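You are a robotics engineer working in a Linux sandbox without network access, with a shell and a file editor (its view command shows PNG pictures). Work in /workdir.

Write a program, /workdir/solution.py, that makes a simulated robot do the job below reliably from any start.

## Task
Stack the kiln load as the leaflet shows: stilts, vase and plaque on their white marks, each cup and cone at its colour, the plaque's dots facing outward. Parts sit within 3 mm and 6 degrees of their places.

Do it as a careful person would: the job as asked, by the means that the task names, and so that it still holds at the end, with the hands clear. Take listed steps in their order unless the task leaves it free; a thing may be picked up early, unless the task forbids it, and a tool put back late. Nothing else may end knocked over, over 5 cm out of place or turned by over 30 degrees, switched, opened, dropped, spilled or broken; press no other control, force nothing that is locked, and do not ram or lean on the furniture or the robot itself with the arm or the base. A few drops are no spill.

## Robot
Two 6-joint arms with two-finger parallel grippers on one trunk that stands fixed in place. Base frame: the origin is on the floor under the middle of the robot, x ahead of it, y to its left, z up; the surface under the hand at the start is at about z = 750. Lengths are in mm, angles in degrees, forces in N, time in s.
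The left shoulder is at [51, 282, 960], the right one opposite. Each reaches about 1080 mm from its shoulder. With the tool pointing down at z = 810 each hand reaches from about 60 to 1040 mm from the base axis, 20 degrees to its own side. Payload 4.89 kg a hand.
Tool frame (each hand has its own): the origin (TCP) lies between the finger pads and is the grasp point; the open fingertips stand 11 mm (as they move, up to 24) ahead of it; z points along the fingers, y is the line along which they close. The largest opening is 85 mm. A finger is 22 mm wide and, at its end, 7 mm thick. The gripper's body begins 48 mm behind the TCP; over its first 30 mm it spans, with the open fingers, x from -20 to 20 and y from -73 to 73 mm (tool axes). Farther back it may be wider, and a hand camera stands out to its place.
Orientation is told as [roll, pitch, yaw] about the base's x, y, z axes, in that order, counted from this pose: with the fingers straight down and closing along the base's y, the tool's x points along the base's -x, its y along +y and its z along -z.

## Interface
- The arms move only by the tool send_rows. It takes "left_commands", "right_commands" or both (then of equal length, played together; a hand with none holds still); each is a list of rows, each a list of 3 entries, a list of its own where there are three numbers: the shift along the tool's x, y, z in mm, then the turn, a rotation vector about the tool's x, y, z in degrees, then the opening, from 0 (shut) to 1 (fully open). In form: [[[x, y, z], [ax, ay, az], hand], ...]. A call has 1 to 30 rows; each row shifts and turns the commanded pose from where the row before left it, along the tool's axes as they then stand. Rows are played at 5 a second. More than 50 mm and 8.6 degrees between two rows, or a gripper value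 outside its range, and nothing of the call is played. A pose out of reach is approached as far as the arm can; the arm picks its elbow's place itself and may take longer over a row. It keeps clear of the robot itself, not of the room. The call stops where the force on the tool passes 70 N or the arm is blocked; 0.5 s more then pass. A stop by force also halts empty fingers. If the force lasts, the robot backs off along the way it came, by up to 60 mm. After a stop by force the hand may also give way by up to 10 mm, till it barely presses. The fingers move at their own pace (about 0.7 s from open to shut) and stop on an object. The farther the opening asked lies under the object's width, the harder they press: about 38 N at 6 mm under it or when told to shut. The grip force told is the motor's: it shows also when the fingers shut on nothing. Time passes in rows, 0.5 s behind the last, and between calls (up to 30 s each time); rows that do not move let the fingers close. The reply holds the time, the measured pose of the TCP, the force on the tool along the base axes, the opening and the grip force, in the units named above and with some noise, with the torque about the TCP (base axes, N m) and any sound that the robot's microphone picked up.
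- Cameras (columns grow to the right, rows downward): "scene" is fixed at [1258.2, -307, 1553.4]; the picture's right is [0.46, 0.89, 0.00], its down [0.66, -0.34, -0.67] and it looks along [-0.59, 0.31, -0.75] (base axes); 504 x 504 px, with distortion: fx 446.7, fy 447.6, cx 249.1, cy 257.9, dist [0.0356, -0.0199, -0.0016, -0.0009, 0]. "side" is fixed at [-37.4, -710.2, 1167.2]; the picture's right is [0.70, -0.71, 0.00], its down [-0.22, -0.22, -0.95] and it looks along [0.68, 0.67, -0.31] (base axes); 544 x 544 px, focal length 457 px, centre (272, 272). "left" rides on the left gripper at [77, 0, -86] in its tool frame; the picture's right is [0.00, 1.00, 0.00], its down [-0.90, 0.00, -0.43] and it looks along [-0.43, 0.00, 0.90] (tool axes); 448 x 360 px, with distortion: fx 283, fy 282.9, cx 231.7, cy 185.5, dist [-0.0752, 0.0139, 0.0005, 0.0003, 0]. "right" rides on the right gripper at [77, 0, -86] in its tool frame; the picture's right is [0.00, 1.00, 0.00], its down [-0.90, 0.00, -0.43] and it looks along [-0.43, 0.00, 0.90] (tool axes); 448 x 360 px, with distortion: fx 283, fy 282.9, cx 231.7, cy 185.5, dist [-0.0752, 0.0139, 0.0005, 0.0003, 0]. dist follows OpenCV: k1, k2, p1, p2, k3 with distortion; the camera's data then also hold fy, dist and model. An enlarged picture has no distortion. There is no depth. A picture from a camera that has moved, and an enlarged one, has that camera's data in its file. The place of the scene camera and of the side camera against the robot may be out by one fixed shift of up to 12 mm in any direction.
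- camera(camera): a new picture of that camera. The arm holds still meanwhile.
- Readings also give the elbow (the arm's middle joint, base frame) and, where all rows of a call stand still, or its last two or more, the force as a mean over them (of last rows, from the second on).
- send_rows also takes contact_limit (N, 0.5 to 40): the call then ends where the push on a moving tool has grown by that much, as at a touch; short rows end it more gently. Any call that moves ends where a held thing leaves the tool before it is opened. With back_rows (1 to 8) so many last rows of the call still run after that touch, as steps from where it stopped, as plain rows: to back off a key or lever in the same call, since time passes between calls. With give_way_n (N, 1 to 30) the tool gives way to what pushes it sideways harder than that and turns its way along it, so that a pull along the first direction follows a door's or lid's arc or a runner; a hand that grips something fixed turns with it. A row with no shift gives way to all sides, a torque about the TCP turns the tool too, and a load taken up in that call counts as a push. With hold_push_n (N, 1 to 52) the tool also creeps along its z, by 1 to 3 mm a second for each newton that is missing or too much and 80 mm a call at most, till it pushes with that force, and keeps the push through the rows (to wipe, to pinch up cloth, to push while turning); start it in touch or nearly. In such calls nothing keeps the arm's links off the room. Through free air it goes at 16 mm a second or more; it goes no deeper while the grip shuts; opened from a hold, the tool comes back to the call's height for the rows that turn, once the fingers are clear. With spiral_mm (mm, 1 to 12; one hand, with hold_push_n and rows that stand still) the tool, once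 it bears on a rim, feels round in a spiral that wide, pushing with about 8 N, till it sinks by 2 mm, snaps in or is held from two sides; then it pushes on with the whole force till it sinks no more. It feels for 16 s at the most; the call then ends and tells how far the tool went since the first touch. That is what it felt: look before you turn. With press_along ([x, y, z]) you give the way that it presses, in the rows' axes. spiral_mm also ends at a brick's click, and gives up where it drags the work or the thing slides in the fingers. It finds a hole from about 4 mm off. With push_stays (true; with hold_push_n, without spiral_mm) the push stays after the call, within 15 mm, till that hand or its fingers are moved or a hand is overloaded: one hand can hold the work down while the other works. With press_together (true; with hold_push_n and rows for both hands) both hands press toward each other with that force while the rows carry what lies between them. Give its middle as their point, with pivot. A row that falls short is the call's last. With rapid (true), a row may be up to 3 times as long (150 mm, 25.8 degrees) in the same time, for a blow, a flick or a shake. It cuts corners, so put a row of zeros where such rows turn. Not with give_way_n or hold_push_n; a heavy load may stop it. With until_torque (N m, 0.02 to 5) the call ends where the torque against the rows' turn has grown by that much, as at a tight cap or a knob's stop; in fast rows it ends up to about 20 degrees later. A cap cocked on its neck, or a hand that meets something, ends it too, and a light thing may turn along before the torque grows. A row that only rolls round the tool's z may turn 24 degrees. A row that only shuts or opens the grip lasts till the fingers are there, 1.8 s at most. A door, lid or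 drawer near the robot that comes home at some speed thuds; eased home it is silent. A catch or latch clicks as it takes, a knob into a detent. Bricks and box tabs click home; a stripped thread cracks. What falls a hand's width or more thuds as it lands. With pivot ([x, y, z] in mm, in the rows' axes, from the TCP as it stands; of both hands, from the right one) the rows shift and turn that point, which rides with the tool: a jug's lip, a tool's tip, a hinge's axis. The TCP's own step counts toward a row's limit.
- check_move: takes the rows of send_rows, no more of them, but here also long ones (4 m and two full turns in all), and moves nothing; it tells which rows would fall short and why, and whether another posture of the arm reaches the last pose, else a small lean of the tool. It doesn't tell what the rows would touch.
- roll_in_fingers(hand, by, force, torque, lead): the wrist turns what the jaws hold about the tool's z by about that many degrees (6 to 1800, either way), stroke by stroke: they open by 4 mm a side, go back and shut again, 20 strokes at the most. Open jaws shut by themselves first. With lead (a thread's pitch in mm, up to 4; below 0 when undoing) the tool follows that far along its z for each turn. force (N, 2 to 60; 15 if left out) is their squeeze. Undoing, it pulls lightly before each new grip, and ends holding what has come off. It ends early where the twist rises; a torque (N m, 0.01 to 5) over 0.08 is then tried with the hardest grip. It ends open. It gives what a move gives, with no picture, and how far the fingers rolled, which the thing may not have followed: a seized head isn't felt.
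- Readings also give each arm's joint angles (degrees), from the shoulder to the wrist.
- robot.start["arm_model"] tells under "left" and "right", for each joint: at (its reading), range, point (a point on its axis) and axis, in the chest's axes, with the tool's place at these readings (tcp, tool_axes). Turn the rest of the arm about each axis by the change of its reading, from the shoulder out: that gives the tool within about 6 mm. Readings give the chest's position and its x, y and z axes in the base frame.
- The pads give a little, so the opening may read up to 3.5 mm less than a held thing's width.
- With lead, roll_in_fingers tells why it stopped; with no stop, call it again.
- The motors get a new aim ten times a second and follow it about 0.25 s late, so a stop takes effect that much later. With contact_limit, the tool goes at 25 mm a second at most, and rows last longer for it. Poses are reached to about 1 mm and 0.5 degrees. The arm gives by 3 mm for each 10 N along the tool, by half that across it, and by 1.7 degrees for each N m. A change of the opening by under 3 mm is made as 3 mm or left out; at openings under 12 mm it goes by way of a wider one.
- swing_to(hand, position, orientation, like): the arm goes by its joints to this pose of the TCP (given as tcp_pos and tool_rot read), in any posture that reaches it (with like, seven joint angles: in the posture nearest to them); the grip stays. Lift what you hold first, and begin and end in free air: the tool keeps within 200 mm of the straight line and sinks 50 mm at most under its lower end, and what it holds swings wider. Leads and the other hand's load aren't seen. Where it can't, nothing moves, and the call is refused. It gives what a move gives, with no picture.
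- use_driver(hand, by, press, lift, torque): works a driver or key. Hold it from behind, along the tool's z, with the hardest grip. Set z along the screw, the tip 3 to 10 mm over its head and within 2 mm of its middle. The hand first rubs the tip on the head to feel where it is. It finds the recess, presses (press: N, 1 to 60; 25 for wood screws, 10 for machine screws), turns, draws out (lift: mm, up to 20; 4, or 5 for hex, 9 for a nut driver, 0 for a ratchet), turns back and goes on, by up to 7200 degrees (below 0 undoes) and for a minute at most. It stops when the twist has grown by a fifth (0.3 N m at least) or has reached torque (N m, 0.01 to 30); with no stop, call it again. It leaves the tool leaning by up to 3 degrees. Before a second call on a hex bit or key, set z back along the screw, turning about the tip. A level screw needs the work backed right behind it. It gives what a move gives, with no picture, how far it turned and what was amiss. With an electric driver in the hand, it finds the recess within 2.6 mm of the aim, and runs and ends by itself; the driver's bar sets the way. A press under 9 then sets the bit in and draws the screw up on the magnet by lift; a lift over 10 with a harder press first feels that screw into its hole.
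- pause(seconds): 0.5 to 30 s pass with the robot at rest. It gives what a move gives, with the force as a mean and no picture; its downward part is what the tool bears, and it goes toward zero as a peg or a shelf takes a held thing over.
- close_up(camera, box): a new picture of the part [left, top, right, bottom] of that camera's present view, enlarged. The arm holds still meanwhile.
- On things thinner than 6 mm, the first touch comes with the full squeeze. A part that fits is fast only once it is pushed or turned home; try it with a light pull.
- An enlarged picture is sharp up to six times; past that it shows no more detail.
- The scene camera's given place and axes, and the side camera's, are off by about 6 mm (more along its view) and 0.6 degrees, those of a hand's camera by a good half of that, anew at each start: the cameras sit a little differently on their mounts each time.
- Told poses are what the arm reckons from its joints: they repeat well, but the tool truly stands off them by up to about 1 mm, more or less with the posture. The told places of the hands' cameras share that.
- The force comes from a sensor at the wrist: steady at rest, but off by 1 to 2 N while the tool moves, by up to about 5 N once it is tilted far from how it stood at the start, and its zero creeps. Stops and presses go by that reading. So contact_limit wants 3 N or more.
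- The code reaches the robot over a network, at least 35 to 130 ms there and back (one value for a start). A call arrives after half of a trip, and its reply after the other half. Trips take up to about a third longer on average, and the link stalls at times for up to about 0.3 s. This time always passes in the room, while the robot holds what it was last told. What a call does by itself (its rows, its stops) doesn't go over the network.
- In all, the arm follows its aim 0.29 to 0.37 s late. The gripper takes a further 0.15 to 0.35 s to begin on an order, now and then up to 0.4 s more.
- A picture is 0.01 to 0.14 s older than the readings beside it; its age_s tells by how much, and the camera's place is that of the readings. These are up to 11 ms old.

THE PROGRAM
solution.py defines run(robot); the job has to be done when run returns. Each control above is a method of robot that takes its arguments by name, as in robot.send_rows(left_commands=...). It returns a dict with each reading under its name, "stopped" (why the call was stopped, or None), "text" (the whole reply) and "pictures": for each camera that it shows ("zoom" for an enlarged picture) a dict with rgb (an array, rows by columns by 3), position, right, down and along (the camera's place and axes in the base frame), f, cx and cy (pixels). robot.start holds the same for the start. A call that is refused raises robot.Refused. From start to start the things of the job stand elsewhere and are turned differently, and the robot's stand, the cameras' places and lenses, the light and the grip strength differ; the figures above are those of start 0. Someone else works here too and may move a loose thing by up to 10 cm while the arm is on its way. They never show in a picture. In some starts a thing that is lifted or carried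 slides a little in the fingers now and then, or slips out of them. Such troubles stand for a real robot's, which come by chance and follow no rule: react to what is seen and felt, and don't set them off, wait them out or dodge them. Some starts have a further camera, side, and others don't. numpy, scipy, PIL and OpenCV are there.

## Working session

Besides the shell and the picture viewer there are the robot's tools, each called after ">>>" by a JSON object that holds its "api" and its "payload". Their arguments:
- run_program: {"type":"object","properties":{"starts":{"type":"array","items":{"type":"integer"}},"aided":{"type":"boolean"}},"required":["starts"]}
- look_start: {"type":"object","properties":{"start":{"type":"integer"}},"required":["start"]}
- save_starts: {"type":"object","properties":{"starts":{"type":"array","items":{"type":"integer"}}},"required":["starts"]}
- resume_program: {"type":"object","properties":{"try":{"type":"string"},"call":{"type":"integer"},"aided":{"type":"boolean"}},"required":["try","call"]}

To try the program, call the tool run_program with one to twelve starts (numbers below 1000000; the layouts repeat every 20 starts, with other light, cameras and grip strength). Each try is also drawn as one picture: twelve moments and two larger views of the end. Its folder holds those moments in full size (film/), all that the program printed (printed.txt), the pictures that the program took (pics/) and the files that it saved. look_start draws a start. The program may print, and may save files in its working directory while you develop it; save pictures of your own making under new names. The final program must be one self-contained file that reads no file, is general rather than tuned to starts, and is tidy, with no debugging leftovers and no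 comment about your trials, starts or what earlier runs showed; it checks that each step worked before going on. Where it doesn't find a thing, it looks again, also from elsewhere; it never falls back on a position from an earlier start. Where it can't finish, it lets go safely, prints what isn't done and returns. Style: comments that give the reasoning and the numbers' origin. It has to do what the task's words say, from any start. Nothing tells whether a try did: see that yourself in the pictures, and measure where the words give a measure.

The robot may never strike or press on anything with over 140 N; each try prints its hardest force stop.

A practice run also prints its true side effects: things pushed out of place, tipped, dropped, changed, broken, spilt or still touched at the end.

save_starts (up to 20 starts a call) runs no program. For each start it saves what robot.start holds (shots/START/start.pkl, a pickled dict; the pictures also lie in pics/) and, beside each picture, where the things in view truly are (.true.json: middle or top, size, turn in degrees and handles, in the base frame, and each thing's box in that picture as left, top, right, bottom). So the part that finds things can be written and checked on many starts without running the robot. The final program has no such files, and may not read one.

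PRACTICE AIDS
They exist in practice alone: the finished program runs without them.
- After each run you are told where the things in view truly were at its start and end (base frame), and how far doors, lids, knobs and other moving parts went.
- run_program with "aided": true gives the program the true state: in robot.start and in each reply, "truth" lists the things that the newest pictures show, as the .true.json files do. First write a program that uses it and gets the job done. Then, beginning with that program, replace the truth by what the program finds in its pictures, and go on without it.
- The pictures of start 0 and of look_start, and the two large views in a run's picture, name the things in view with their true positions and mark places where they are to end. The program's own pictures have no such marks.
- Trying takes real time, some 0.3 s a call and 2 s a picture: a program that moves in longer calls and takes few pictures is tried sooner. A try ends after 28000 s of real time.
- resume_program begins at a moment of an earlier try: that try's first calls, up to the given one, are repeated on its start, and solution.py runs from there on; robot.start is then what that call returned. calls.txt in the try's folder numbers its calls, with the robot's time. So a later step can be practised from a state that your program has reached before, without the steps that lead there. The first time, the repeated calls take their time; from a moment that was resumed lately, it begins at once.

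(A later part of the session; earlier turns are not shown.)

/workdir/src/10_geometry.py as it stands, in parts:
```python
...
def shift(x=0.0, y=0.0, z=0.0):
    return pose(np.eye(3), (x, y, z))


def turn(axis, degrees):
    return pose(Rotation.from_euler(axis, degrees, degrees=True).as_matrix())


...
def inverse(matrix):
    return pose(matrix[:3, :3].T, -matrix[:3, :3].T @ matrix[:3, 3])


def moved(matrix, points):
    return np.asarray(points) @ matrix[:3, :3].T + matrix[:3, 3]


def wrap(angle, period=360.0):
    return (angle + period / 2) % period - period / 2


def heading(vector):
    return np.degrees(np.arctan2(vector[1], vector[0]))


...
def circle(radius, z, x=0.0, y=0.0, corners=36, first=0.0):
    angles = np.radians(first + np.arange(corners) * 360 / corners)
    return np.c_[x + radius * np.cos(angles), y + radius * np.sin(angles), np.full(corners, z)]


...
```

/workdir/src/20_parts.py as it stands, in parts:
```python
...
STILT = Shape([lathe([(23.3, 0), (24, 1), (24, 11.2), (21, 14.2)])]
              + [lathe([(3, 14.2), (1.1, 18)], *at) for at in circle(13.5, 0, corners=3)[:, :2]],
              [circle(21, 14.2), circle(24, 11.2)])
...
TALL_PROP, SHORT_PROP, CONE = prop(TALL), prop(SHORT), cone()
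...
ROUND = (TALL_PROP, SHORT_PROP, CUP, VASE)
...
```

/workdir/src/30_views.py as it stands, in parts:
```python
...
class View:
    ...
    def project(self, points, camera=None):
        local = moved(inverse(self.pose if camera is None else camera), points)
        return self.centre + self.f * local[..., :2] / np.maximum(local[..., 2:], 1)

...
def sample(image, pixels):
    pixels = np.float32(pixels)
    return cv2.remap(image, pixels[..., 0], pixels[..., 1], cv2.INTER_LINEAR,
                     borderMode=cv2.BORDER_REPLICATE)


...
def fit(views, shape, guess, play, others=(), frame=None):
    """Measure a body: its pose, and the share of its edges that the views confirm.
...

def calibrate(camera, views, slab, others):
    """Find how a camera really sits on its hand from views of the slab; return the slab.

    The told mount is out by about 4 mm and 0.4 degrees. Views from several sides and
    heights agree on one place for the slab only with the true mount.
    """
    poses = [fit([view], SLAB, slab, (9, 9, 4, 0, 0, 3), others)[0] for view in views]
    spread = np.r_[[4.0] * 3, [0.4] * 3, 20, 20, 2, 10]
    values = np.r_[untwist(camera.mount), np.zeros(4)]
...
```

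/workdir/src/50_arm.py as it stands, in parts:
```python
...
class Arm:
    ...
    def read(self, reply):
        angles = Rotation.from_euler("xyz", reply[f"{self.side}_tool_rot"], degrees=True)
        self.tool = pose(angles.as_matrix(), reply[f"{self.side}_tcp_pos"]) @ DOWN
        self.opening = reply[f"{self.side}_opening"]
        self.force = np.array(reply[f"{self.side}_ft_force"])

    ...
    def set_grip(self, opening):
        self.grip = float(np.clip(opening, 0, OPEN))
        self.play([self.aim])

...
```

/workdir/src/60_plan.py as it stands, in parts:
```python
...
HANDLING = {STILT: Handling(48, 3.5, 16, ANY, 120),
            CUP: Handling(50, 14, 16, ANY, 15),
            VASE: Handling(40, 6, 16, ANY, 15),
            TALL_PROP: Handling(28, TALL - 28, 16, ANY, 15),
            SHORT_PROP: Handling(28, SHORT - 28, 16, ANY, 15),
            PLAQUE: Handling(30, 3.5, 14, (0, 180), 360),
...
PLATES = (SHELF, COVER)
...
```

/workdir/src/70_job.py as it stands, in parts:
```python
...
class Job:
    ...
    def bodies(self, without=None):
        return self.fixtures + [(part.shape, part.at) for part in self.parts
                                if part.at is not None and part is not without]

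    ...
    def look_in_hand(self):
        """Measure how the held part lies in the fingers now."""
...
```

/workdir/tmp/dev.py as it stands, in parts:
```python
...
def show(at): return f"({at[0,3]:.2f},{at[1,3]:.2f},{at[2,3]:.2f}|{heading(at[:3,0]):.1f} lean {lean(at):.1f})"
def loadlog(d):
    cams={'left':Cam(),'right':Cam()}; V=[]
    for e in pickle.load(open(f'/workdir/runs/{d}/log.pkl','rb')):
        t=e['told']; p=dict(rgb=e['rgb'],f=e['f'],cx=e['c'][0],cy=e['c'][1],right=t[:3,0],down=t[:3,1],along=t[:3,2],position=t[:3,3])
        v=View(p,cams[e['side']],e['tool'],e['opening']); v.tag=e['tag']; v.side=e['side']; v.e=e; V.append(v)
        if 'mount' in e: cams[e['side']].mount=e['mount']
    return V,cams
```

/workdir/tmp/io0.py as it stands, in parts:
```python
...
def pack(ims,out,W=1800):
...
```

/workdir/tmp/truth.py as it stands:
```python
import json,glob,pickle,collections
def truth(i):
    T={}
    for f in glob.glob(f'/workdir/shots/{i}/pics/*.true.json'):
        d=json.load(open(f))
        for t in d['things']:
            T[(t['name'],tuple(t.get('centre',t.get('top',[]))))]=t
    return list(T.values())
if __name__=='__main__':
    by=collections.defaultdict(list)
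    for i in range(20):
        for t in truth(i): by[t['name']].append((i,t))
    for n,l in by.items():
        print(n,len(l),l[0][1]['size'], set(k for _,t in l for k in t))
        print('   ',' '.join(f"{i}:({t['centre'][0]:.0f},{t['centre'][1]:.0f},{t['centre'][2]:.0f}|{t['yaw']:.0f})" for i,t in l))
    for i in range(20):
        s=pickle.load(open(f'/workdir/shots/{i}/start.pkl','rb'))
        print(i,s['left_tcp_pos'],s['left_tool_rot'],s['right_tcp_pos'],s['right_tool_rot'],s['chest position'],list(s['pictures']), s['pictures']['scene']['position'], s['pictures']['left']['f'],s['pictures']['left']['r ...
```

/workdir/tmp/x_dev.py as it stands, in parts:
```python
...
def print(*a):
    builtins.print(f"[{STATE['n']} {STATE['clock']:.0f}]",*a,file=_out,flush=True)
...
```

```bash
cd /workdir && cat src/60_plan.py src/70_job.py
```

```text
# ---------------------------------------------------------------------------------------
# Where the hand has room, and how a part can be held
# ---------------------------------------------------------------------------------------

class Obstacles:
    """Bodies as upright prisms: the hand only ever comes down on things from above."""

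    def __init__(self, bodies):
        rows = []
        for shape, at in bodies:
            for piece in shape.pieces:
                points = moved(at, piece)
                centre, radius = cv2.minEnclosingCircle(np.float32(points[:, :2]))
                middle, size, angle = cv2.minAreaRect(np.float32(points[:, :2]))
                outline = ((*centre, 0, 0, 0, radius) if np.pi * radius ** 2 < np.prod(size)
                           else (*middle, np.radians(angle), size[0] / 2, size[1] / 2, 0))
                rows.append((*outline, points[:, 2].max()))
        self.x, self.y, self.angle, self.long, self.wide, self.radius, self.top = np.array(rows).T

    def beside(self, points):
        """The level distance of each point from each prism."""
        dx, dy = points[:, :1] - self.x, points[:, 1:2] - self.y
        along = abs(dx * np.cos(self.angle) + dy * np.sin(self.angle)) - self.long
        across = abs(dy * np.cos(self.angle) - dx * np.sin(self.angle)) - self.wide
        return np.hypot(np.maximum(along, 0), np.maximum(across, 0)) - self.radius

    def gap(self, points):
        """The least level distance between these points and whatever reaches up to them."""
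        if points[:, 2].min() < TABLE:
            return 0.0
        return np.where(points[:, 2:] < self.top, self.beside(points), 1000).min()

    def rise(self, points, margin):
        """How far the points have to rise to pass over all that is within a margin of them."""
        return np.where(self.beside(points) < margin, self.top - points[:, 2:], -1000).max()


@functools.cache
def skin(shape, spacing):
    """Points on a shape's edges, near enough for no part of the kit to fit between them."""
    points = []
    for piece in shape.pieces:
        for a, b in piece[ConvexHull(piece).simplices[:, [0, 1, 1, 2, 2, 0]].reshape(-1, 2)]:
            points.append(np.linspace(a, b, 2 + int(np.linalg.norm(b - a) / spacing)))
    points = np.vstack(points)
    return points[np.unique((points / spacing).round(), axis=0, return_index=True)[1]]


def hand_points(tool, opening):
    """The hand's surface, set lower by a safe margin: 2 mm at the tips, 10 at the body."""
    local = np.vstack([skin(fingers(round(opening)), 6), skin(HAND_BODY, 12)])
    points = moved(tool, local)
    points[:, 2] -= np.clip((tip_reach(opening) - local[:, 2]) / 6, 2, 10)
    return points


def effort(arm, tool, opening, obstacles, lift):
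    """How awkward a tool pose is: 0 when easy, infinite when it or the way up won't do."""
    if not (arm.reaches(tool) and arm.reaches(shift(z=lift) @ tool)):
        return np.inf
    _, stretch, roll, joints = arm.posture(tool)
    # The wrist's joints are housings of about 60 mm radius.
    gap = min(obstacles.gap(hand_points(tool, opening)), obstacles.gap(joints - (0, 0, 65)) - 70)
    if gap < 2:
        return np.inf
    return max(0, 16 - gap) ** 2 / 10 + max(0, stretch - 740) / 12 + abs(roll) / 90


# For each shape: its width between the pads, how low on it the fingertips go, how much wider
# the fingers come in, the headings of the grip, and the turn after which it looks the same.
# A cone is gripped by a face and the opposite edge, above what goes into the socket. A plate's
# web is gripped by the pads' edges; its holes leave the fingers room from 33 to 52 mm.
Handling = collections.namedtuple("Handling", "width low spare headings period")
ANY = range(0, 360, 15)
HANDLING = {STILT: Handling(48, 3.5, 16, ANY, 120),
            CUP: Handling(50, 14, 16, ANY, 15),
            VASE: Handling(40, 6, 16, ANY, 15),
            TALL_PROP: Handling(28, TALL - 28, 16, ANY, 15),
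            SHORT_PROP: Handling(28, SHORT - 28, 16, ANY, 15),
            PLAQUE: Handling(30, 3.5, 14, (0, 180), 360),
            CONE: Handling(14, 13.5, 16, range(0, 360, 60), 120),
            SHELF: Handling(33, -1, 9.5, (90, 270), 360),
            COVER: Handling(33, -1, 9.5, (90, 270), 360)}
PLATES = (SHELF, COVER)


def grasps(shape):
    """The tool poses that hold an upright shape, in its own frame, each with a penalty."""
    width, low, _, headings, _ = HANDLING[shape]
    for yaw in headings:
        centre = shift(y=FINGER_HOLES[0][1]) if shape in PLATES else np.eye(4)
        if shape is CONE:  # halfway between face and edge is 2.3 mm from the centroid
            centre = turn("z", yaw + 180 * (yaw % 120 > 0)) @ shift(y=2.3)
            centre = shift(*centre[:3, 3])
        for pitch in (0,) if shape in PLATES else range(-30, 31, 10):
            # The tool tilts about a point 10 mm up its pads; no corner may dip below `low`.
            slope = np.radians(pitch)
            height = low + 10 * np.cos(slope) + 11 * abs(np.sin(slope))
            yield (centre @ hand_pose((0, 0, height), yaw, pitch) @ shift(z=10 - tip_reach(width)),
                   abs(pitch) / 4)

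# ---------------------------------------------------------------------------------------
# The job
# ---------------------------------------------------------------------------------------

class Part:
    """A loose part: what it looks like, where it was last seen, and whether it is in place."""

    def __init__(self, name, shape, colour):
        self.name, self.shape, self.colour = name, shape, colour
        self.at, self.placed = None, False


class Place:
    """A place in the load, told from the slab or from the part in another place."""

    def __init__(self, shape, colour, base, position, z, depth=0.0):
        self.shape, self.colour, self.base, self.offset = shape, colour, base, shift(*position, z)
        self.depth = depth  # how far a peg, spigot or socket rim stands above the seat
        self.part = None


class Lost(Trouble):
    """A part is not where it was last seen."""


class Job:
    def __init__(self, robot):
        self.arms = [Arm(robot, "left"), Arm(robot, "right")]
        kit = [("stilt", STILT, "pale")] * 2 + [("tall prop", TALL_PROP, "pale")] * 3
        kit += [("short prop", SHORT_PROP, "terracotta")] * 3
        kit += [(f"{colour} cup", CUP, colour) for colour in ("pink", "blue")]
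        kit += [(f"{colour} cone", CONE, colour) for colour in ("yellow", "pink", "green")]
        kit += [("vase", VASE, "green"), ("plaque", PLAQUE, "terracotta"),
                ("shelf", SHELF, None), ("cover", COVER, None)]
        self.parts = [Part(*entry) for entry in kit]
        self.slab = {}       # as each arm measures it: their reckonings differ by up to 2 mm
        self.fixtures = []   # (shape, pose) of what stays where it is
        self.room = None     # where the leaflets (x) and the wall (y) begin
        self.held = None     # (arm, part, the part's pose in the tool frame)

        # The leaflet's steps 2 to 9. The colours of cups and cones are read off the marks.
        stilts = [Place(STILT, None, None, at, SLAB_TOP) for at in RINGS]
        self.cups = [Place(CUP, None, None, at, SLAB_TOP + STILT.height) for at in RINGS]
        tall = [Place(TALL_PROP, None, None, at, SLAB_TOP, 7) for at in POSTS]
        self.shelf = Place(SHELF, None, None, (0, 0), SLAB_TOP + TALL, SPIGOT)
        vase = Place(VASE, None, self.shelf, VASE_MARK, PLATE_TOP)
        self.plaque = Place(PLAQUE, None, self.shelf, PLAQUE_MARK, PLATE_TOP)
        self.cones = [Place(CONE, None, self.plaque, at, SOCKET_FLOOR, PLAQUE.height - SOCKET_FLOOR)
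                      for at in SOCKETS]
        short = [Place(SHORT_PROP, None, self.shelf, at, PLATE_TOP, SPIGOT - PLATE_TOP) for at in POSTS]
        cover = Place(COVER, None, self.shelf, (0, 0), PLATE_TOP + SHORT, SPIGOT)
        self.places = [*stilts, *self.cups, *tall, self.shelf, vase, self.plaque, *self.cones,
                       *short, cover]

    # ---- what is where ----

    def bodies(self, without=None):
        return self.fixtures + [(part.shape, part.at) for part in self.parts
                                if part.at is not None and part is not without]

    def obstacles(self, without=None):
        ahead, left = self.room
        # The leaflets' tops are 270 mm above the table.
        room = Shape([box((ahead, 2000), (-2000, 2000), (0, TABLE + 275)),
                      box((-500, 2000), (left, 2000), (0, 3000))])
        return Obstacles(self.bodies(without) + [(room, np.eye(4))])

    def base_of(self, place, arm):
        return self.slab[arm] if place.base is None else place.base.part.at

    def ground(self, spot):
        """The height of the topmost surface on which a part can rest at a spot."""
        heights = [TABLE]
        for shape, at in self.bodies():
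            top = {SLAB: SLAB_TOP, SHELF: PLATE_TOP, COVER: PLATE_TOP, RACK: RACK_FLOOR}.get(shape)
            local = moved(inverse(at), (*spot, at[2, 3]))
            if top and (abs(local[:2]) < shape.points[:, :2].max(axis=0)).all():
                heights.append(at[2, 3] + top)
        return max(heights)

    def on_table(self, spot):
        return spot[0] < self.room[0] - 5 and spot[1] < self.room[1] - 10

    # ---- looking around ----

    def park(self, arm):
        home = hand_pose((430, 380 * arm.sign, 1110), pitch=10)
        if not np.allclose(arm.aim, home, atol=2):
            self.travel(arm, home)

    def use(self, arm):
        """One arm works at a time; the other waits in front of its own shoulder."""
        for other in self.arms:
            if other is not arm:
                self.park(other)

    def sweep(self):
        """Wide views of the whole table, from above the leaflets' tops."""
        views = []
        for arm in self.arms:
            self.use(arm)
            for x, y, pitch in ((430, 380, 10), (600, 380, 10), (750, 380, 0),
                                (750, 130, 0), (600, 130, 10), (430, 130, 10)):
                self.travel(arm, hand_pose((x, y * arm.sign, 1110), pitch=pitch))
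                views.append(arm.look())
            if arm.wood is None:
                arm.wood = commonest_chroma(views[-6:])
        return views

    def set_up(self):
        """Find the slab and the room's limits, calibrate both cameras, then find the parts."""
        views = self.sweep()
        slab, _ = find_flat(views, SLAB, TABLE)
        self.room = room_limits(views, slab)
        for arm in reversed(self.arms):
            self.use(arm)
            close = []
            for height, yaw, pitch in ((1020, 0, 10), (910, 80, 5), (960, 40, -15),
                                       (910, 0, 0), (940, -40, 20), (910, -80, 5)):
                options = (arm.facing(moved(slab, SLAB.middle), height, -yaw * arm.sign, less)
                           for less in range(pitch, -20, -5))
                self.travel(arm, next(filter(arm.reaches, options)))
                close.append(arm.look(moved(slab, SLAB.points * 1.15)))
            self.slab[arm], scatter = calibrate(arm, close, slab, [])
            print(f"{arm.side} camera calibrated; its views agree within {scatter:.1f} mm")
        slab = self.slab[arm]
        marks = [moved(slab, circle(29.5, SLAB_TOP, *at)) for at in RINGS]
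        for place, colour in zip(self.cups, read_colours(close[0], marks, ("pink", "blue"))):
            place.colour = colour
        self.fixtures = [(SLAB, slab)]
        self.find_parts(views)

    def find_parts(self, views):
        """Find every part that is not yet in place."""
        loose = [part for part in self.parts if not part.placed]
        for part in loose:
            part.at = None
        self.fixtures = self.fixtures[:1]
        for part in loose:
            if part.shape in PLATES:
                at, _ = find_flat(views, part.shape, TABLE + STAND, [at for _, at in self.bodies()])
                part.at, _ = fit(views, part.shape, at, (4, 4, 0, 0, 0, 3))
        rack, _ = find_flat(views, RACK, TABLE, [at for _, at in self.bodies()])
        self.fixtures.append((RACK, fit(views, RACK, rack, (4, 4, 0, 0, 0, 4))[0]))
        survey = Survey(views)
        for shape, at in self.bodies():
            survey.explain(moved(at, rectangle(156, 70, SLAB_TOP) if shape is SLAB else shape.points)
                           ) if shape is not RACK else None
        for rests in ("upright", "fallen"):
            sightings = []
            for shape, colour in dict.fromkeys((p.shape, p.colour) for p in loose if p.at is None):
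                for rest in [np.eye(4)] if rests == "upright" else FALLEN[shape]:
                    height = 0.75 * np.ptp(moved(rest, shape.points)[:, 2])
                    spots = [spot for spot in survey.spots(colour, TABLE + height)
                             if self.on_table(spot)]
                    for spot in spots[:20 if rests == "upright" else 6]:
                        score, at = survey.match(colour, shape, rest, spot, self.ground(spot),
                                                 self.bodies())
                        sightings.append((score, shape, colour, at))
            for score, shape, colour, at in sorted(sightings, key=lambda s: -s[0]):
                part = next((p for p in loose if (p.shape, p.colour, p.at is None)
                             == (shape, colour, True)), None)
                taken = any(np.linalg.norm(moved(at, shape.middle) - moved(p.at, p.shape.middle)) < 20
                            for p in loose if p.at is not None)
                if part and score > 0.55 and not taken:
                    part.at = at
                    survey.explain(moved(at, shape.points))
                    print(f"found {part.name} {score:.2f} at {at[:3, 3].round()} lean {lean(at):.0f}")

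    # ---- moving ----

    def travel(self, arm, target):
        """Go up, across and down, as low as passes 20 mm over everything near the way."""
        top = max(arm.aim[2, 3], target[2, 3])
        ends = [shift(z=top - tool[2, 3]) @ tool for tool in (arm.aim, target)]
        if self.room is None:
            rise = max(0, TABLE + 150 - top)
        else:
            obstacles = self.obstacles(self.held and self.held[1])
            rise = 0
            for tool in arm.route(*ends, 30):
                points = hand_points(tool, max(arm.grip, arm.opening))
                if self.held and self.held[0] is arm:
                    points = np.vstack([points, moved(tool @ self.held[2], skin(self.held[1].shape, 10))])
                rise = max(rise, min(obstacles.rise(points, 25) + 15, 300))
        legs = [arm.within_reach(shift(z=rise) @ tool) for tool in ends] + [target]
        arm.move(*legs)

    def plan(self, part, goals):
        """The easiest arm and grasp that take a part to its goal, and the part's pose there."""
        handling, obstacles = HANDLING[part.shape], self.obstacles(part)
        spins = [turn("z", angle) for angle in range(0, 360, handling.period)]
        best = (np.inf,)
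        for arm, goal in goals.items():
            known = {}
            for grasp, penalty in grasps(part.shape):
                tool = part.at @ grasp
                cost = penalty + np.linalg.norm(untwist(inverse(arm.aim) @ tool)[3:]) / 120
                if cost < best[0]:
                    cost += effort(arm, tool, handling.width + handling.spare, obstacles, 110)
                for spin in spins if cost < best[0] else ():
                    there = goal @ spin @ grasp
                    key = tuple((there[:3, :3] * 50).round().ravel())
                    if key not in known:
                        known[key] = effort(arm, there, handling.width + 9, obstacles, 60)
                    if cost + known[key] < best[0]:
                        best = cost + known[key], arm, grasp, goal @ spin
        if best[0] == np.inf:
            raise Trouble(f"no hand has room to take the {part.name} to its place")
        print(f"   plan {best[1].side} cost {best[0]:.1f} lean {180 - lean(best[2]):.0f}")
        return best[1:]

    def measure(self, arm, part, play):
        """Look closely at a resting part and note where it is."""
        margin = box(*[(-14, 14)] * 3)
        view = arm.look((moved(part.at, skin(part.shape, 12))[:, None] + margin).reshape(-1, 3))
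        at, quality = fit([view], part.shape, part.at, play, self.bodies(part),
                          shift(*moved(part.at, part.shape.middle)))
        print(f"   measured {part.name} q={quality:.2f} moved {untwist(inverse(part.at) @ at).round(1)}")
        if quality < 0.3:
            raise Lost(f"the {part.name} is not where it was")
        part.at = at

    def pick(self, part, goals):
        """Take a part in hand; return the arm and the pose that the part is to have."""
        handling = HANDLING[part.shape]
        swivel = {CONE: 30, STILT: 60}.get(part.shape, 0 if part.shape in ROUND else 4)
        arm, grasp, goal = self.plan(part, goals)
        for _ in range(4):
            self.use(arm)
            arm.grip = handling.width + handling.spare
            lift = max(45, part.shape.height - handling.low + 25)
            self.travel(arm, shift(z=lift) @ part.at @ grasp)
            self.measure(arm, part, (6, 6, 0, 0, 0, swivel))
            if part.shape is PLAQUE:
                self.face_plaque(arm, part)
            off = untwist(inverse(arm.aim) @ shift(z=lift) @ part.at @ grasp)
            if np.linalg.norm(off[:3]) < 4 and np.linalg.norm(off[3:]) < 5:
                break
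            arm, grasp, goal = self.plan(part, goals)
            swivel = min(swivel, 10)
        else:
            raise Lost(f"the {part.name} is found in a new place at each look")
        arm.move(shift(z=lift - 15) @ part.at @ grasp)
        if arm.feel(part.at @ grasp, 5, 5):
            arm.move(shift(z=lift) @ arm.aim)
            raise Lost(f"the fingers met something on the way down to the {part.name}")
        arm.set_grip(handling.width - 7)
        if abs(arm.opening - handling.width + 1) > 4:
            found = arm.opening
            arm.set_grip(handling.width + handling.spare)
            arm.move(shift(z=lift) @ arm.aim)
            raise Lost(f"the fingers closed to {found:.0f} mm at the {part.name}")
        # The fingers have centred the part between them.
        held = inverse(arm.tool) @ part.at
        held[1, 3] = inverse(grasp)[1, 3]
        self.held = arm, part, held
        print(f"   gripped opening {arm.opening} force {arm.force}")
        return arm, goal

    def face_plaque(self, arm, part):
        """The plaque's outline is the same both ways round; its sockets tell front from back."""
        view = arm.look(moved(part.at, PLAQUE.points * 1.3))
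        trials = [fit([view], PLAQUE, part.at @ turn("z", yaw), (1, 1, 0, 0, 0, 1), self.bodies(part))
                  for yaw in (0, 180)]
        print("   plaque", [round(t[1], 2) for t in trials])
        part.at = max(trials, key=lambda trial: trial[1])[0]

    def look_in_hand(self):
        """Measure how the held part lies in the fingers now."""
        arm, part, held = self.held
        at = arm.tool @ held
        margin = box(*[(-10, 10)] * 3)
        view = arm.look((moved(at, skin(part.shape, 12))[:, None] + margin).reshape(-1, 3))
        at, quality = fit([view], part.shape, at, (5, 0.7, 6, 0.5, 5, 0), frame=view.tool @ shift(z=12))
        print(f"   in hand q={quality:.2f} open {arm.opening} change",
              untwist(shift(z=-12) @ inverse(view.tool) @ at @ inverse(held) @ shift(z=12)).round(1))

    def put(self, place, part):
        """Take a part to its place and let it go there."""
        arm, goal = self.pick(part, {arm: self.base_of(place, arm) @ place.offset for arm in self.arms})
        spin = inverse(self.base_of(place, arm) @ place.offset) @ goal
        held = self.held[2]
        hover = shift(z=place.depth + 18)
        self.travel(arm, hover @ goal @ inverse(held))
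        self.look_in_hand()
        base = self.base_of(place, arm)
        if part.shape not in PLATES:
            under = place.base and place.base.part
            shape = under.shape if under else SLAB
            view = arm.look(moved(base, shape.points * 1.2))
            others = [b for b in self.bodies(part) if b[0] is not shape] + [(part.shape, view.tool @ held)]
            at, quality = fit([view], shape, base, (3, 3, 0, 0, 0, 2), others)
            print(f"   base q={quality:.2f} moved {untwist(inverse(base) @ at).round(1)}")
            base = at
        goal = base @ place.offset @ spin
        tool = goal @ inverse(held)
        arm.move(shift(z=place.depth + 6) @ tool)
        touched = arm.feel(shift(z=-4) @ tool, 1.5, 5)
        high = (arm.tool @ held)[2, 3] - goal[2, 3]
        print(f"   down touched {touched} high {high:.1f} force {arm.force} off {(arm.tool - tool)[:2, 3].round(1)}")
        if high > 3:
            down = arm.aim[2, :3] * -1
            arm.play([arm.aim] * 3, hold_push_n=10, spiral_mm=4, press_along=down.tolist())
            arm.aim = arm.tool
            high = (arm.tool @ held)[2, 3] - goal[2, 3]
            print(f"   spiral high {high:.1f} force {arm.force} off {(arm.tool - tool)[:2, 3].round(1)}")
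        arm.set_grip(HANDLING[part.shape].width + 9)
        self.held, part.at = None, goal
        arm.move(shift(z=max(45, part.shape.height - HANDLING[part.shape].low + 25)) @ arm.aim)
        self.measure(arm, part, (3, 3, 0, 0, 0, 0 if part.shape in ROUND else 4))
        part.placed, place.part = True, part

    def read_dots(self):
        plaque = self.plaque.part.at
        arm = self.arms[1]
        self.use(arm)
        self.travel(arm, arm.facing(plaque[:3, 3], plaque[2, 3] + 90, heading(plaque[:3, 1]), -20))
        view = arm.look(moved(plaque, PLAQUE.points * 1.3))
        dots = [moved(plaque @ shift(x, -15, 7) @ turn("x", 90), circle(2.5, 0)) for x, _ in SOCKETS]
        for place, colour in zip(self.cones, read_colours(view, dots, ("yellow", "pink", "green"))):
            place.colour = colour
        print("dots", [place.colour for place in self.cones])

    def run(self):
        self.set_up()
        for place in self.places:
            if place.shape is CONE and place.colour is None:
                self.read_dots()
            for _ in range(3):
                parts = [p for p in self.parts if p.shape is place.shape and not p.placed
                         and place.colour in (None, p.colour) and p.at is not None and lean(p.at) < 5]
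                if not parts:
                    print("NOT FOUND")
                    break
                goal = self.base_of(place, self.arms[0]) @ place.offset
                part = min(parts, key=lambda p: np.linalg.norm((p.at - goal)[:2, 3]))
                print(part.name)
                try:
                    self.put(place, part)
                    break
                except Trouble as trouble:
                    print("TROUBLE", trouble)
                    self.held = None
                    self.find_parts(self.sweep())
            if place.part is None and place.shape is not CONE:
                break
        for arm in self.arms:
            self.park(arm)


def run(robot):
    Job(robot).run()
```

```bash
cd /workdir && cat tmp/x_dev.py tmp/dev.py build.sh; head -80 runs/010_start0/log.txt; ls runs/010_start0 runs
```

```text
# ---- dev logging ----
import pickle, time, sys, traceback, builtins
LOG=[]; STATE=dict(truth=[],clock=0,n=0)
_out=open('log.txt','w')
def print(*a):
    builtins.print(f"[{STATE['n']} {STATE['clock']:.0f}]",*a,file=_out,flush=True)
class Spy:
    def __init__(s,r): s._r=r; s.start=r.start; s.Refused=r.Refused; STATE['truth']=r.start.get('truth',[])
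    def __getattr__(s,n):
        f=getattr(s._r,n)
        def g(**k):
            rep=f(**k); STATE['n']+=1; STATE['clock']=rep.get('clock',STATE['clock'])
            if 'truth' in rep: STATE['truth']=rep['truth']
            if rep.get('stopped') and 'contact_limit' not in k or 'sound' in rep['text'].lower() or 'spiral_mm' in k:
                print('      REPLY',n,rep.get('stopped'),{a:b for a,b in rep.items() if not a.startswith(('left_','right_','chest','pict','truth','text','clock','stopped'))},rep['text'][:200].replace('\n',' | '))
            elif rep.get('stopped'): print('      stop:',rep['stopped'])
            return rep
        return g
_look=Arm.look
def look(self,points=None):
    v=_look(self,points)
    LOG.append(dict(tag=sys._getframe(1).f_code.co_name,n=STATE['n'],side=self.side,rgb=np.uint8(v.rgb),f=v.f,c=v.centre,told=v.told,tool=v.tool,opening=self.opening,mount=self.mount,wood=self.wood,truth=STATE['truth'],fits=[]))
    v.log=LOG[-1]
    return v
Arm.look=look
_fit=fit
NAMES={v:k for k,v in list(globals().items()) if isinstance(v,Shape)}
def fit(views,shape,guess,play,others=(),frame=None,**k):
    r=_fit(views,shape,guess,play,others,frame,**k)
    if len(views)==1 and sys._getframe(1).f_code.co_name not in('calibrate',):
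        views[0].log['fits'].append(dict(shape=NAMES.get(shape),guess=guess,play=play,frame=frame,at=r[0],q=r[1],others=[(NAMES.get(s),a) for s,a in others]))
    return r
KEYS=[('stilt','stilt'),('tall','tall'),('short','short'),('cup','cup'),('cone','witness'),('vase','vase'),('plaque','plaque'),('shelf','shelf'),('cover','cover')]
def run(robot):
    np.set_printoptions(precision=1,suppress=True,linewidth=200)
    job=Job(Spy(robot)); t0=time.process_time()
    try: job.run()
    except Exception:
        print(traceback.format_exc()); builtins.print('CRASH',traceback.format_exc()[-300:])
    finally:
        for e in LOG:
            a=job.arms[e['side']=='right']; e['mount']=a.mount; e['wood']=a.wood
        pickle.dump(LOG,open('log.pkl','wb'))
        print('cpu',time.process_time()-t0)
        builtins.print('placed',sum(p.placed for p in job.parts))
import sys,glob,re,time,pickle; sys.path.insert(0,'/workdir/tmp')
from io0 import load, pack, plane
from truth import truth
for _f in sorted(glob.glob('/workdir/src/[0-9]*.py')): exec(compile(open(_f).read(),_f,'exec'))
np.set_printoptions(precision=2,suppress=True,linewidth=160)
class Cam:
    def __init__(s): s.mount=np.eye(4); s.wood=(0.14,0.3)
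_s=pickle.load(open('/workdir/shots/0/start.pkl','rb'))
NOM=np.array([[0,-0.9031,-0.4294,77],[1,0,0,0],[0,-0.4294,0.9031,-86],[0,0,0,1.]])
def mkview(f,cam,opening=85):
    p=load(f)
    if 'dist' in p:
        K=np.array([[p['f'],0,p['cx']],[0,p['fy'],p['cy']],[0,0,1]]); K2=K.copy(); K2[1,1]=p['f']
        p['rgb']=cv2.undistort(p['rgb'],K,p['dist'],None,K2)
    return View(p,cam,camera_pose(p)@inverse(NOM),opening)
def survey(s,run='006'):
    cams={'left':Cam(),'right':Cam()}; V=[]
    for f in sorted(glob.glob(f'/workdir/runs/{run}_start{s}/pics/*t.png')):
        if '/000_' in f: continue
        V.append(mkview(f,cams['left' if 'left' in f else 'right']))
    for c in cams.values(): c.wood=commonest_chroma([v for v in V if v.camera is c])
    return V
def draw(view,bodies,scale=1,hand=False,others=()):
    im=cv2.resize(np.uint8(view.rgb[:,:,::-1]),None,fx=scale,fy=scale,interpolation=cv2.INTER_CUBIC)
    for shape,at in bodies:
        e=Edges(view,shape,at,others,1)
        if not len(e.points): continue
        off,w=e.nearest(1.5)
        for p,o,ww in zip(e.pixels,off,w):
            cv2.circle(im,np.int32(((p+0.5)*scale-0.5)*16),14,(0,255,0) if ww>0.4 and abs(o)<1.5 else (0,0,255),-1,cv2.LINE_AA,4)
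    if hand:
        for l in view.outline(view.hand,view.tool):
            cv2.polylines(im,[np.int32(view.project(moved(view.tool,l))*scale)],True,(255,255,0),1)
    return im
def show(at): return f"({at[0,3]:.2f},{at[1,3]:.2f},{at[2,3]:.2f}|{heading(at[:3,0]):.1f} lean {lean(at):.1f})"
def loadlog(d):
    cams={'left':Cam(),'right':Cam()}; V=[]
    for e in pickle.load(open(f'/workdir/runs/{d}/log.pkl','rb')):
        t=e['told']; p=dict(rgb=e['rgb'],f=e['f'],cx=e['c'][0],cy=e['c'][1],right=t[:3,0],down=t[:3,1],along=t[:3,2],position=t[:3,3])
        v=View(p,cams[e['side']],e['tool'],e['opening']); v.tag=e['tag']; v.side=e['side']; v.e=e; V.append(v)
        if 'mount' in e: cams[e['side']].mount=e['mount']
    return V,cams
#!/bin/bash
# usage: build.sh [extra files...]  -> solution.py
cd /workdir; cat src/[0-9]*.py "$@" > solution.py; python3 -m py_compile solution.py && wc -l solution.py; rm -rf __pycache__
[38 59] right camera calibrated; its views agree within 0.4 mm
[51 87] left camera calibrated; its views agree within 0.2 mm
[51 87] found green cone 0.90 at [ 595. -415.  750.] lean 0
[51 87] found vase 0.87 at [ 484. -254.  750.] lean 0
[51 87] found pink cup 0.84 at [593. 402. 750.] lean 0
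[51 87] found short prop 0.84 at [ 516. -183.  750.] lean 0
[51 87] found yellow cone 0.83 at [ 538. -330.  750.] lean 0
[51 87] found short prop 0.81 at [480. -23. 750.] lean 0
[51 87] found plaque 0.78 at [ 649. -164.  750.] lean 0
[51 87] found short prop 0.78 at [839.  11. 750.] lean 0
[51 87] found stilt 0.77 at [645. 230. 750.] lean 0
[51 87] found tall prop 0.74 at [575. 330. 750.] lean 0
[51 87] found pink cone 0.72 at [ 680. -273.  754.] lean 0
[51 87] found stilt 0.71 at [542.  65. 750.] lean 0
[51 87] found blue cup 0.71 at [760. 400. 750.] lean 0
[51 87] found tall prop 0.67 at [497. -79. 750.] lean 0
[51 87] found tall prop 0.65 at [533. 202. 750.] lean 0
[51 87] stilt
[51 87]    plan right cost 0.5 lean 0
[54 110]    measured stilt q=0.69 moved [-0.6  1.9  0.   0.   0.  -4. ]
[57 116]    gripped opening 48.1 force [-0.5 -0.6  1.6]
[59 119]    in hand q=0.74 open 48.1 change [-0.   0.5  0.7 -0.5  0.1 -0. ]
[60 119]    base q=0.92 moved [-0.   0.4  0.   0.   0.   0. ]
[62 123]       stop: stopped in row 7 (right hand): the force on the tool changed by as much as was asked; the commanded pose now lies on the row's line, as far along as the tool got
[62 123]    down touched True high 1.5 force [-0.1 -0.7  1.1] off [-0.3 -0.1]
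[65 126]    measured stilt q=0.68 moved [0.2 0.8 0.  0.  0.  0.1]
[65 126] stilt
[65 126]    plan left cost 0.7 lean 0
[68 135]    measured stilt q=0.74 moved [0.7 2.1 0.  0.  0.  0.3]
[71 141]    gripped opening 47.6 force [ 0.2 -0.3  1.1]
[73 145]    in hand q=0.72 open 47.6 change [-0.2 -0.6  0.2  0.  -0.1  0.1]
[74 145]    base q=0.92 moved [-0.1 -0.3  0.   0.   0.   0.1]
[76 148]       stop: stopped in row 7 (left hand): the force on the tool changed by as much as was asked; the commanded pose now lies on the row's line, as far along as the tool got
[76 148]    down touched True high 0.7 force [-0.1 -0.2  1.6] off [0.3 0. ]
[79 151]    measured stilt q=0.65 moved [ 0.4 -0.5  0.   0.   0.  -4.4]
[79 151] pink cup
[79 151]    plan left cost 0.4 lean 0
[81 156]    measured pink cup q=0.82 moved [-0.7  1.2  0.   0.   0.   0. ]
[84 162]    gripped opening 48.9 force [-0.3  0.1  0.4]
[86 167]    in hand q=0.62 open 48.9 change [ 0.4 -0.6 -0.7 -0.1 -1.   0. ]
[87 167]    base q=0.93 moved [-0.2 -0.4  0.   0.   0.   0. ]
[89 170]       stop: stopped in row 7 (left hand): the force on the tool changed by as much as was asked; the commanded pose now lies on the row's line, as far along as the tool got
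[89 170]    down touched True high 0.8 force [-0.5 -0.1  1. ] off [0.3 0.2]
[92 174]    measured pink cup q=0.69 moved [0.2 0.1 0.  0.  0.  0. ]
[92 174] blue cup
[92 174]    plan left cost 1.7 lean 0
[94 177]    measured blue cup q=0.74 moved [-0.6  0.8  0.   0.   0.   0. ]
[97 183]    gripped opening 49.9 force [-0.5  0.2  0.8]
[99 188]    in hand q=0.68 open 49.9 change [ 0.5 -0.6 -0.8 -0.3 -1.   0. ]
[100 188]    base q=0.92 moved [-0.3 -0.3  0.   0.   0.   0.1]
[102 192]       stop: stopped in row 7 (left hand): the force on the tool changed by as much as was asked; the commanded pose now lies on the row's line, as far along as the tool got
[102 192]    down touched True high 0.3 force [-0.2  0.4  1. ] off [ 0.6 -0.4]
[105 195]    measured blue cup q=0.70 moved [ 1.1 -0.3  0.   0.   0.   0. ]
[105 195] tall prop
[105 195]    plan left cost 0.3 lean 0
[107 198]    measured tall prop q=0.89 moved [ 2.  -0.7  0.   0.   0.   0. ]
[110 205]    gripped opening 28.1 force [-0.3  0.   0.4]
[112 210]    in hand q=0.79 open 28.1 change [ 0.1 -0.8 -0.1  0.2  0.2  0.1]
[113 210]    base q=0.91 moved [-0.1 -0.4  0.   0.   0.  -0. ]
[115 214]       stop: stopped in row 12 (left hand): the force on the tool changed by as much as was asked; the commanded pose now lies on the row's line, as far along as the tool got
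[115 214]    down touched True high 0.4 force [-0.1  0.4  0.6] off [0.  0.5]
[118 217]    measured tall prop q=0.86 moved [ 0.  -0.4  0.   0.   0.   0. ]
[118 217] tall prop
[118 217]    plan left cost 0.1 lean 0
[120 221]    measured tall prop q=0.85 moved [0.5 1.  0.  0.  0.  0. ]
[123 228]    gripped opening 28.1 force [-0.6 -0.2  0.2]
[125 232]    in hand q=0.81 open 28.1 change [-0.1 -0.2 -0.4 -0.4  0.2  0. ]
[126 232]    base q=0.91 moved [-0.1 -0.4  0.   0.   0.  -0. ]
[128 236]       stop: stopped in row 12 (left hand): the force on the tool changed by as much as was asked; the commanded pose now lies on the row's line, as far along as the tool got
[128 236]    down touched True high 0.4 force [-1.2  0.2  1. ] off [ 0.3 -0.5]
[131 239]    measured tall prop q=0.86 moved [0.9 0.3 0.  0.  0.  0. ]
[131 239] tall prop
[131 239]    plan left cost 0.7 lean 0
[133 243]    measured tall prop q=0.86 moved [0. 1. 0. 0. 0. 0.]
[136 250]    gripped opening 27.6 force [-1.   0.4  0.7]
[138 255]    in hand q=0.81 open 27.6 change [-0.1 -0.7  0.  -0.7  0.2  0. ]
[139 255]    base q=0.90 moved [-0.   0.1  0.   0.   0.   0.1]
[141 259]       stop: stopped in row 12 (left hand): the force on the tool changed by as much as was asked; the commanded pose now lies on the row's line, as far along as the tool got
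[141 259]    down touched True high 0.6 force [-0.1  0.   1.4] off [ 0.6 -0.2]
[144 262]    measured tall prop q=0.86 moved [ 0.6 -0.1  0.   0.   0.   0. ]
runs:
002_start1
003_start0
004_start0
005_start0
006_start1
006_start10
006_start11
006_start12
006_start2
006_start3
006_start4
006_start5
006_start6
006_start7
006_start8
006_start9
007_start0
008_start0
009_start20
009_start21
009_start22
009_start23
009_start24
009_start25
009_start26
009_start27
009_start28
009_start29
009_start30
009_start31
010_start0

runs/010_start0:
calls.txt
film
film.png
log.pkl
log.txt
pics
printed.txt
solution.py
```

```bash
cd /workdir && sed -n 140,156p runs/010_start0/calls.txt; ls runs/010_start0/film; cat > tmp/a1.py <<'E'
from dev import *
V,c=loadlog('010_start0')
for i,v in enumerate(V):
    if 140<v.e['n']<160: print(i,v.tag,v.e['n'],[(f['shape'],show(f['at']),f['q']) for f in v.e['fits']])
v=[v for v in V if v.e['n']==146][0]
cv2.imwrite('/workdir/tmp/o.png',cv2.resize(np.uint8(v.rgb[:,:,::-1]),None,fx=2,fy=2))
print(v.rgb.shape)
print([t for t in v.e['truth'] if 'shelf' in t['name']])
E
cd tmp && python3 a1.py
```

```text
140 256.0 s send_rows
141 259.0 s send_rows
142 260.3 s send_rows
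143 262.0 s send_rows
144 262.1 s close_up
145 266.0 s send_rows
146 266.1 s close_up
147 267.8 s send_rows
148 269.7 s send_rows
149 271.2 s send_rows
150 272.6 s send_rows
151 274.2 s send_rows
152 279.0 s send_rows
153 279.1 s close_up
154 281.4 s send_rows
155 281.5 s close_up
156 283.8 s send_rows
00_0s.png
01_21s.png
02_49s.png
03_74s.png
04_105s.png
05_135s.png
06_167s.png
07_210s.png
08_248s.png
09_294s.png
10_380s.png
11_441s.png
51 measure 144 [('TALL_PROP', '(651.59,-80.75,769.48|14.9 lean 0.0)', np.float64(0.8610255607736262))]
52 measure 146 [('SHELF', '(810.88,229.92,772.00|-95.8 lean 0.0)', np.float64(0.9328832695548003))]
53 sweep 153 []
54 sweep 155 []
55 sweep 157 []
56 sweep 159 []
(358, 448, 3)
[{'name': 'kiln shelf', 'centre': [810.0, 231.0, 776.0], 'size': [200.0, 140.0, 9.0], 'yaw': -96.0, 'tilt': 0, 'foot_top_z': [772.0, 781.0]}]
```

View /workdir/tmp/o.png

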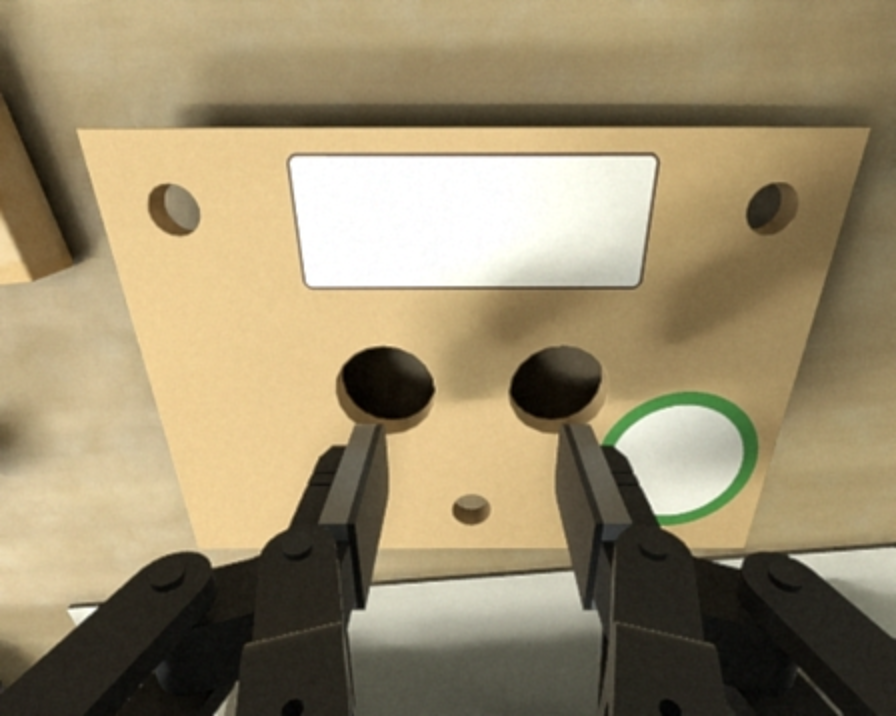

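```bash
cd /workdir && cat > tmp/a1.py <<'E'
from dev import *
V,c=loadlog('010_start0')
ims=[]
for i,v in enumerate(V):
    for f in v.e['fits']:
        if f['shape']=='STILT':
            print(i,v.tag,v.e['n'],show(f['at']),f['q'],[(t['centre'],t['yaw']) for t in v.e['truth'] if 'stilt' in t['name']])
            ims.append(np.uint8(v.rgb[:,:,::-1]))
pack(ims,'/workdir/tmp/o.png')
E
cd tmp && python3 a1.py; grep -n "def pack" -A14 io0.py
```

```text
24 measure 54 (541.46,67.04,750.00|-4.0 lean 0.0) 0.693640190443714 [([543.0, 67.0, 759.0], 21.0), ([645.0, 233.0, 759.0], 106.0)]
25 look_in_hand 59 (699.43,44.55,785.14|30.0 lean 0.4) 0.7428776079392854 [([700.0, 44.0, 795.0], 55.0), ([645.0, 233.0, 759.0], 106.0)]
27 measure 65 (699.05,44.27,768.71|30.1 lean 0.0) 0.6818667583248414 [([700.0, 44.0, 779.0], 55.0), ([645.0, 233.0, 759.0], 106.0)]
28 measure 68 (645.93,232.07,750.00|0.3 lean 0.0) 0.7427554838239475 [([700.0, 44.0, 779.0], 55.0), ([645.0, 233.0, 759.0], 106.0)]
29 look_in_hand 73 (702.72,-43.76,785.90|30.0 lean 0.2) 0.7158553906432484 [([700.0, 44.0, 779.0], 55.0), ([702.0, -43.0, 795.0], 136.0)]
31 measure 79 (701.31,-44.09,769.48|25.5 lean 0.0) 0.6466675109114357 [([700.0, 44.0, 779.0], 55.0), ([700.0, -43.0, 779.0], 136.0)]
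28:def pack(ims,out,W=1800):
29-    rows=[];cur=[];w=0
30-    for i in ims:
31-        if w+i.shape[1]>W and cur: rows.append(cur);cur=[];w=0
32-        cur.append(i);w+=i.shape[1]
33-    rows.append(cur)
34-    W=max(sum(i.shape[1] for i in r) for r in rows)
35-    M=np.zeros((sum(max(i.shape[0] for i in r) for r in rows),W,3),np.uint8);y=0
36-    for r in rows:
37-        x=0
38-        for i in r: M[y:y+i.shape[0],x:x+i.shape[1]]=i;x+=i.shape[1]
39-        y+=max(i.shape[0] for i in r)
40-    cv2.imwrite(out,M)
```

View /workdir/tmp/o.png

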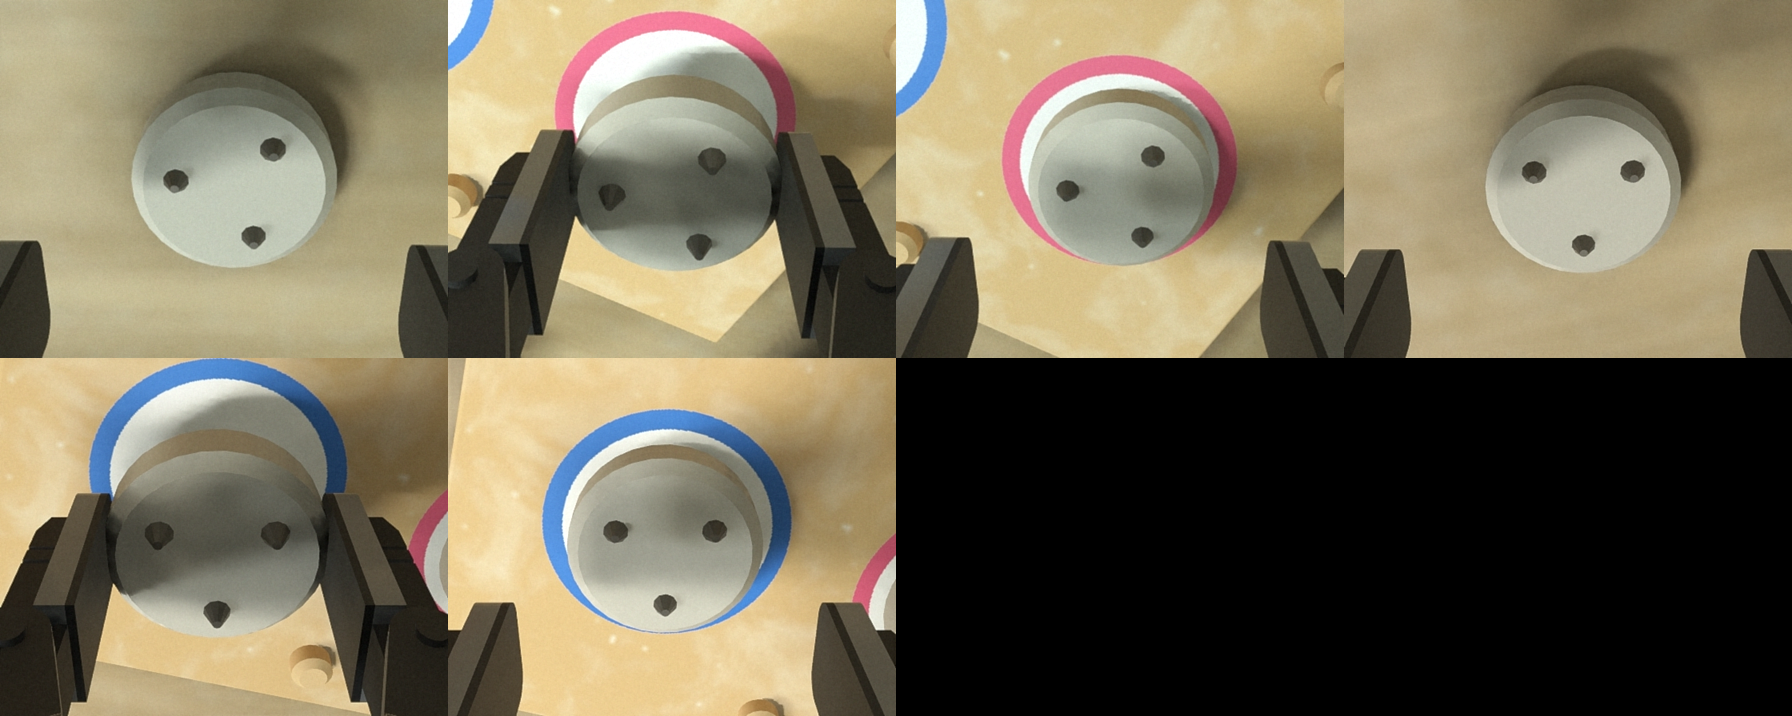

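```bash
cd /workdir && python3 - <<'E'
import re
def sub(f,a,b,n=1):
    s=open(f).read(); assert a in s,(f,a); open(f,'w').write(s.replace(a,b,n))
sub('src/30_views.py','''def calibrate(camera''','''def spikes_turn(view, at):
    """The turn that brings a stilt's model onto its three dark spikes."""
    grey = [sample(view.channels, view.project(moved(at, circle(r, 15.5, corners=120)))[None])[0, :, 0]
            for r in (8, 13.5, 19)]
    dark = np.log((grey[0] + grey[2]) / 2 + 4) - np.log(grey[1] + 4)
    return turn("z", 3 * np.argmax(np.convolve(np.tile(dark, 3), np.hanning(11), "same")[120:240]
                                   .reshape(3, 40).sum(axis=0)))


def calibrate(camera''')
sub('src/70_job.py','''        at, quality = fit([view], part.shape, part.at, play, self.bodies(part),
                          shift(*moved(part.at, part.shape.middle)))
''','''        others, middle = self.bodies(part), shift(*moved(part.at, part.shape.middle))
        turns = np.arange(-45, 46, 15) if part.shape is CONE and play[5] > 10 else [0]
        play = (*play[:5], min(play[5], 8))
        at, quality = max((fit([view], part.shape, part.at @ turn("z", yaw), play, others, middle)
                           for yaw in turns), key=lambda trial: trial[1])
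        if part.shape is STILT:
            spin = wrap(heading(spikes_turn(view, at)[:, 0]), 120)
            at, quality = fit([view], STILT, at @ turn("z", spin), (1, 1, 0, 0, 0, 3), others)
''')
sub('src/70_job.py','''        arm.set_grip(handling.width - 7)
        if abs(arm.opening - handling.width + 1) > 4:''','''        arm.set_grip(0)
        if abs(arm.opening - handling.width + 1) > (14 if part.shape in PLATES else 4):''')
sub('src/70_job.py','''(5, 0.7, 6, 0.5, 5, 0), frame=view.tool @ shift(z=12))
''','''(5, 1, 6, 0.5, 5, 0 if part.shape in ROUND else 2),
                          frame=view.tool @ shift(z=12))
        if quality > 0.4:
            self.held = arm, part, inverse(view.tool) @ at
''')
sub('src/70_job.py','''        self.look_in_hand()
        base''','''        self.look_in_hand()
        held = self.held[2]
        base''')
sub('src/70_job.py','''        return self.slab[arm] if place.base is None else place.base.part.at''','''        return self.slab[arm] if place.base is None else self.slab[arm] @ place.base.seat''')
sub('src/70_job.py','''        part.placed, place.part = True, part''','''        part.placed, place.part, place.seat = True, part, inverse(self.slab[arm]) @ part.at''')
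sub('src/70_job.py','''        arm.set_grip(HANDLING[part.shape].width + 9)''','''        arm.set_grip(HANDLING[part.shape].width + min(9, HANDLING[part.shape].spare))''')
sub('tmp/x_dev.py','''            if 'truth' in rep: STATE['truth']=rep['truth']
''','''            if 'truth' in rep:
                STATE['truth']=rep['truth']
                for t in rep['truth']:
                    o=SEEN.get(t['name']); c=np.array(t['centre'])
                    if o and (np.linalg.norm(c-o['centre'])>2.5 or abs(t.get('tilt',0)-o.get('tilt',0))>2): print('      TRUE',t['name'],o['centre'],'->',t['centre'],'yaw',o.get('yaw'),t.get('yaw'),'tilt',t.get('tilt'))
                    SEEN[t['name']]=t
''')
sub('tmp/x_dev.py','LOG=[];','LOG=[]; SEEN={};')
E
./build.sh tmp/x_dev.py; cd tmp; python3 - <<'E'
from dev import *
V,c=loadlog('010_start0')
print([t['name'] for t in V[3].e['truth']])
for i in (24,28):
    f=V[i].e['fits'][0]; print(show(f['at']@spikes_turn(V[i],f['at'])))
E
```

```text
1276 solution.py
['tall kiln prop', 'tall kiln prop', 'tall kiln prop', 'short kiln prop', 'short kiln prop', 'short kiln prop', 'kiln stilt', 'unfired pink cup', 'kiln stilt', 'unfired blue cup', 'kiln shelf', 'kiln cover', 'unfired green vase', 'cone plaque', 'yellow witness cone', 'pink witness cone']
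(541.46,67.04,750.00|20.0 lean 0.0)
(645.93,232.07,750.00|105.3 lean 0.0)
```

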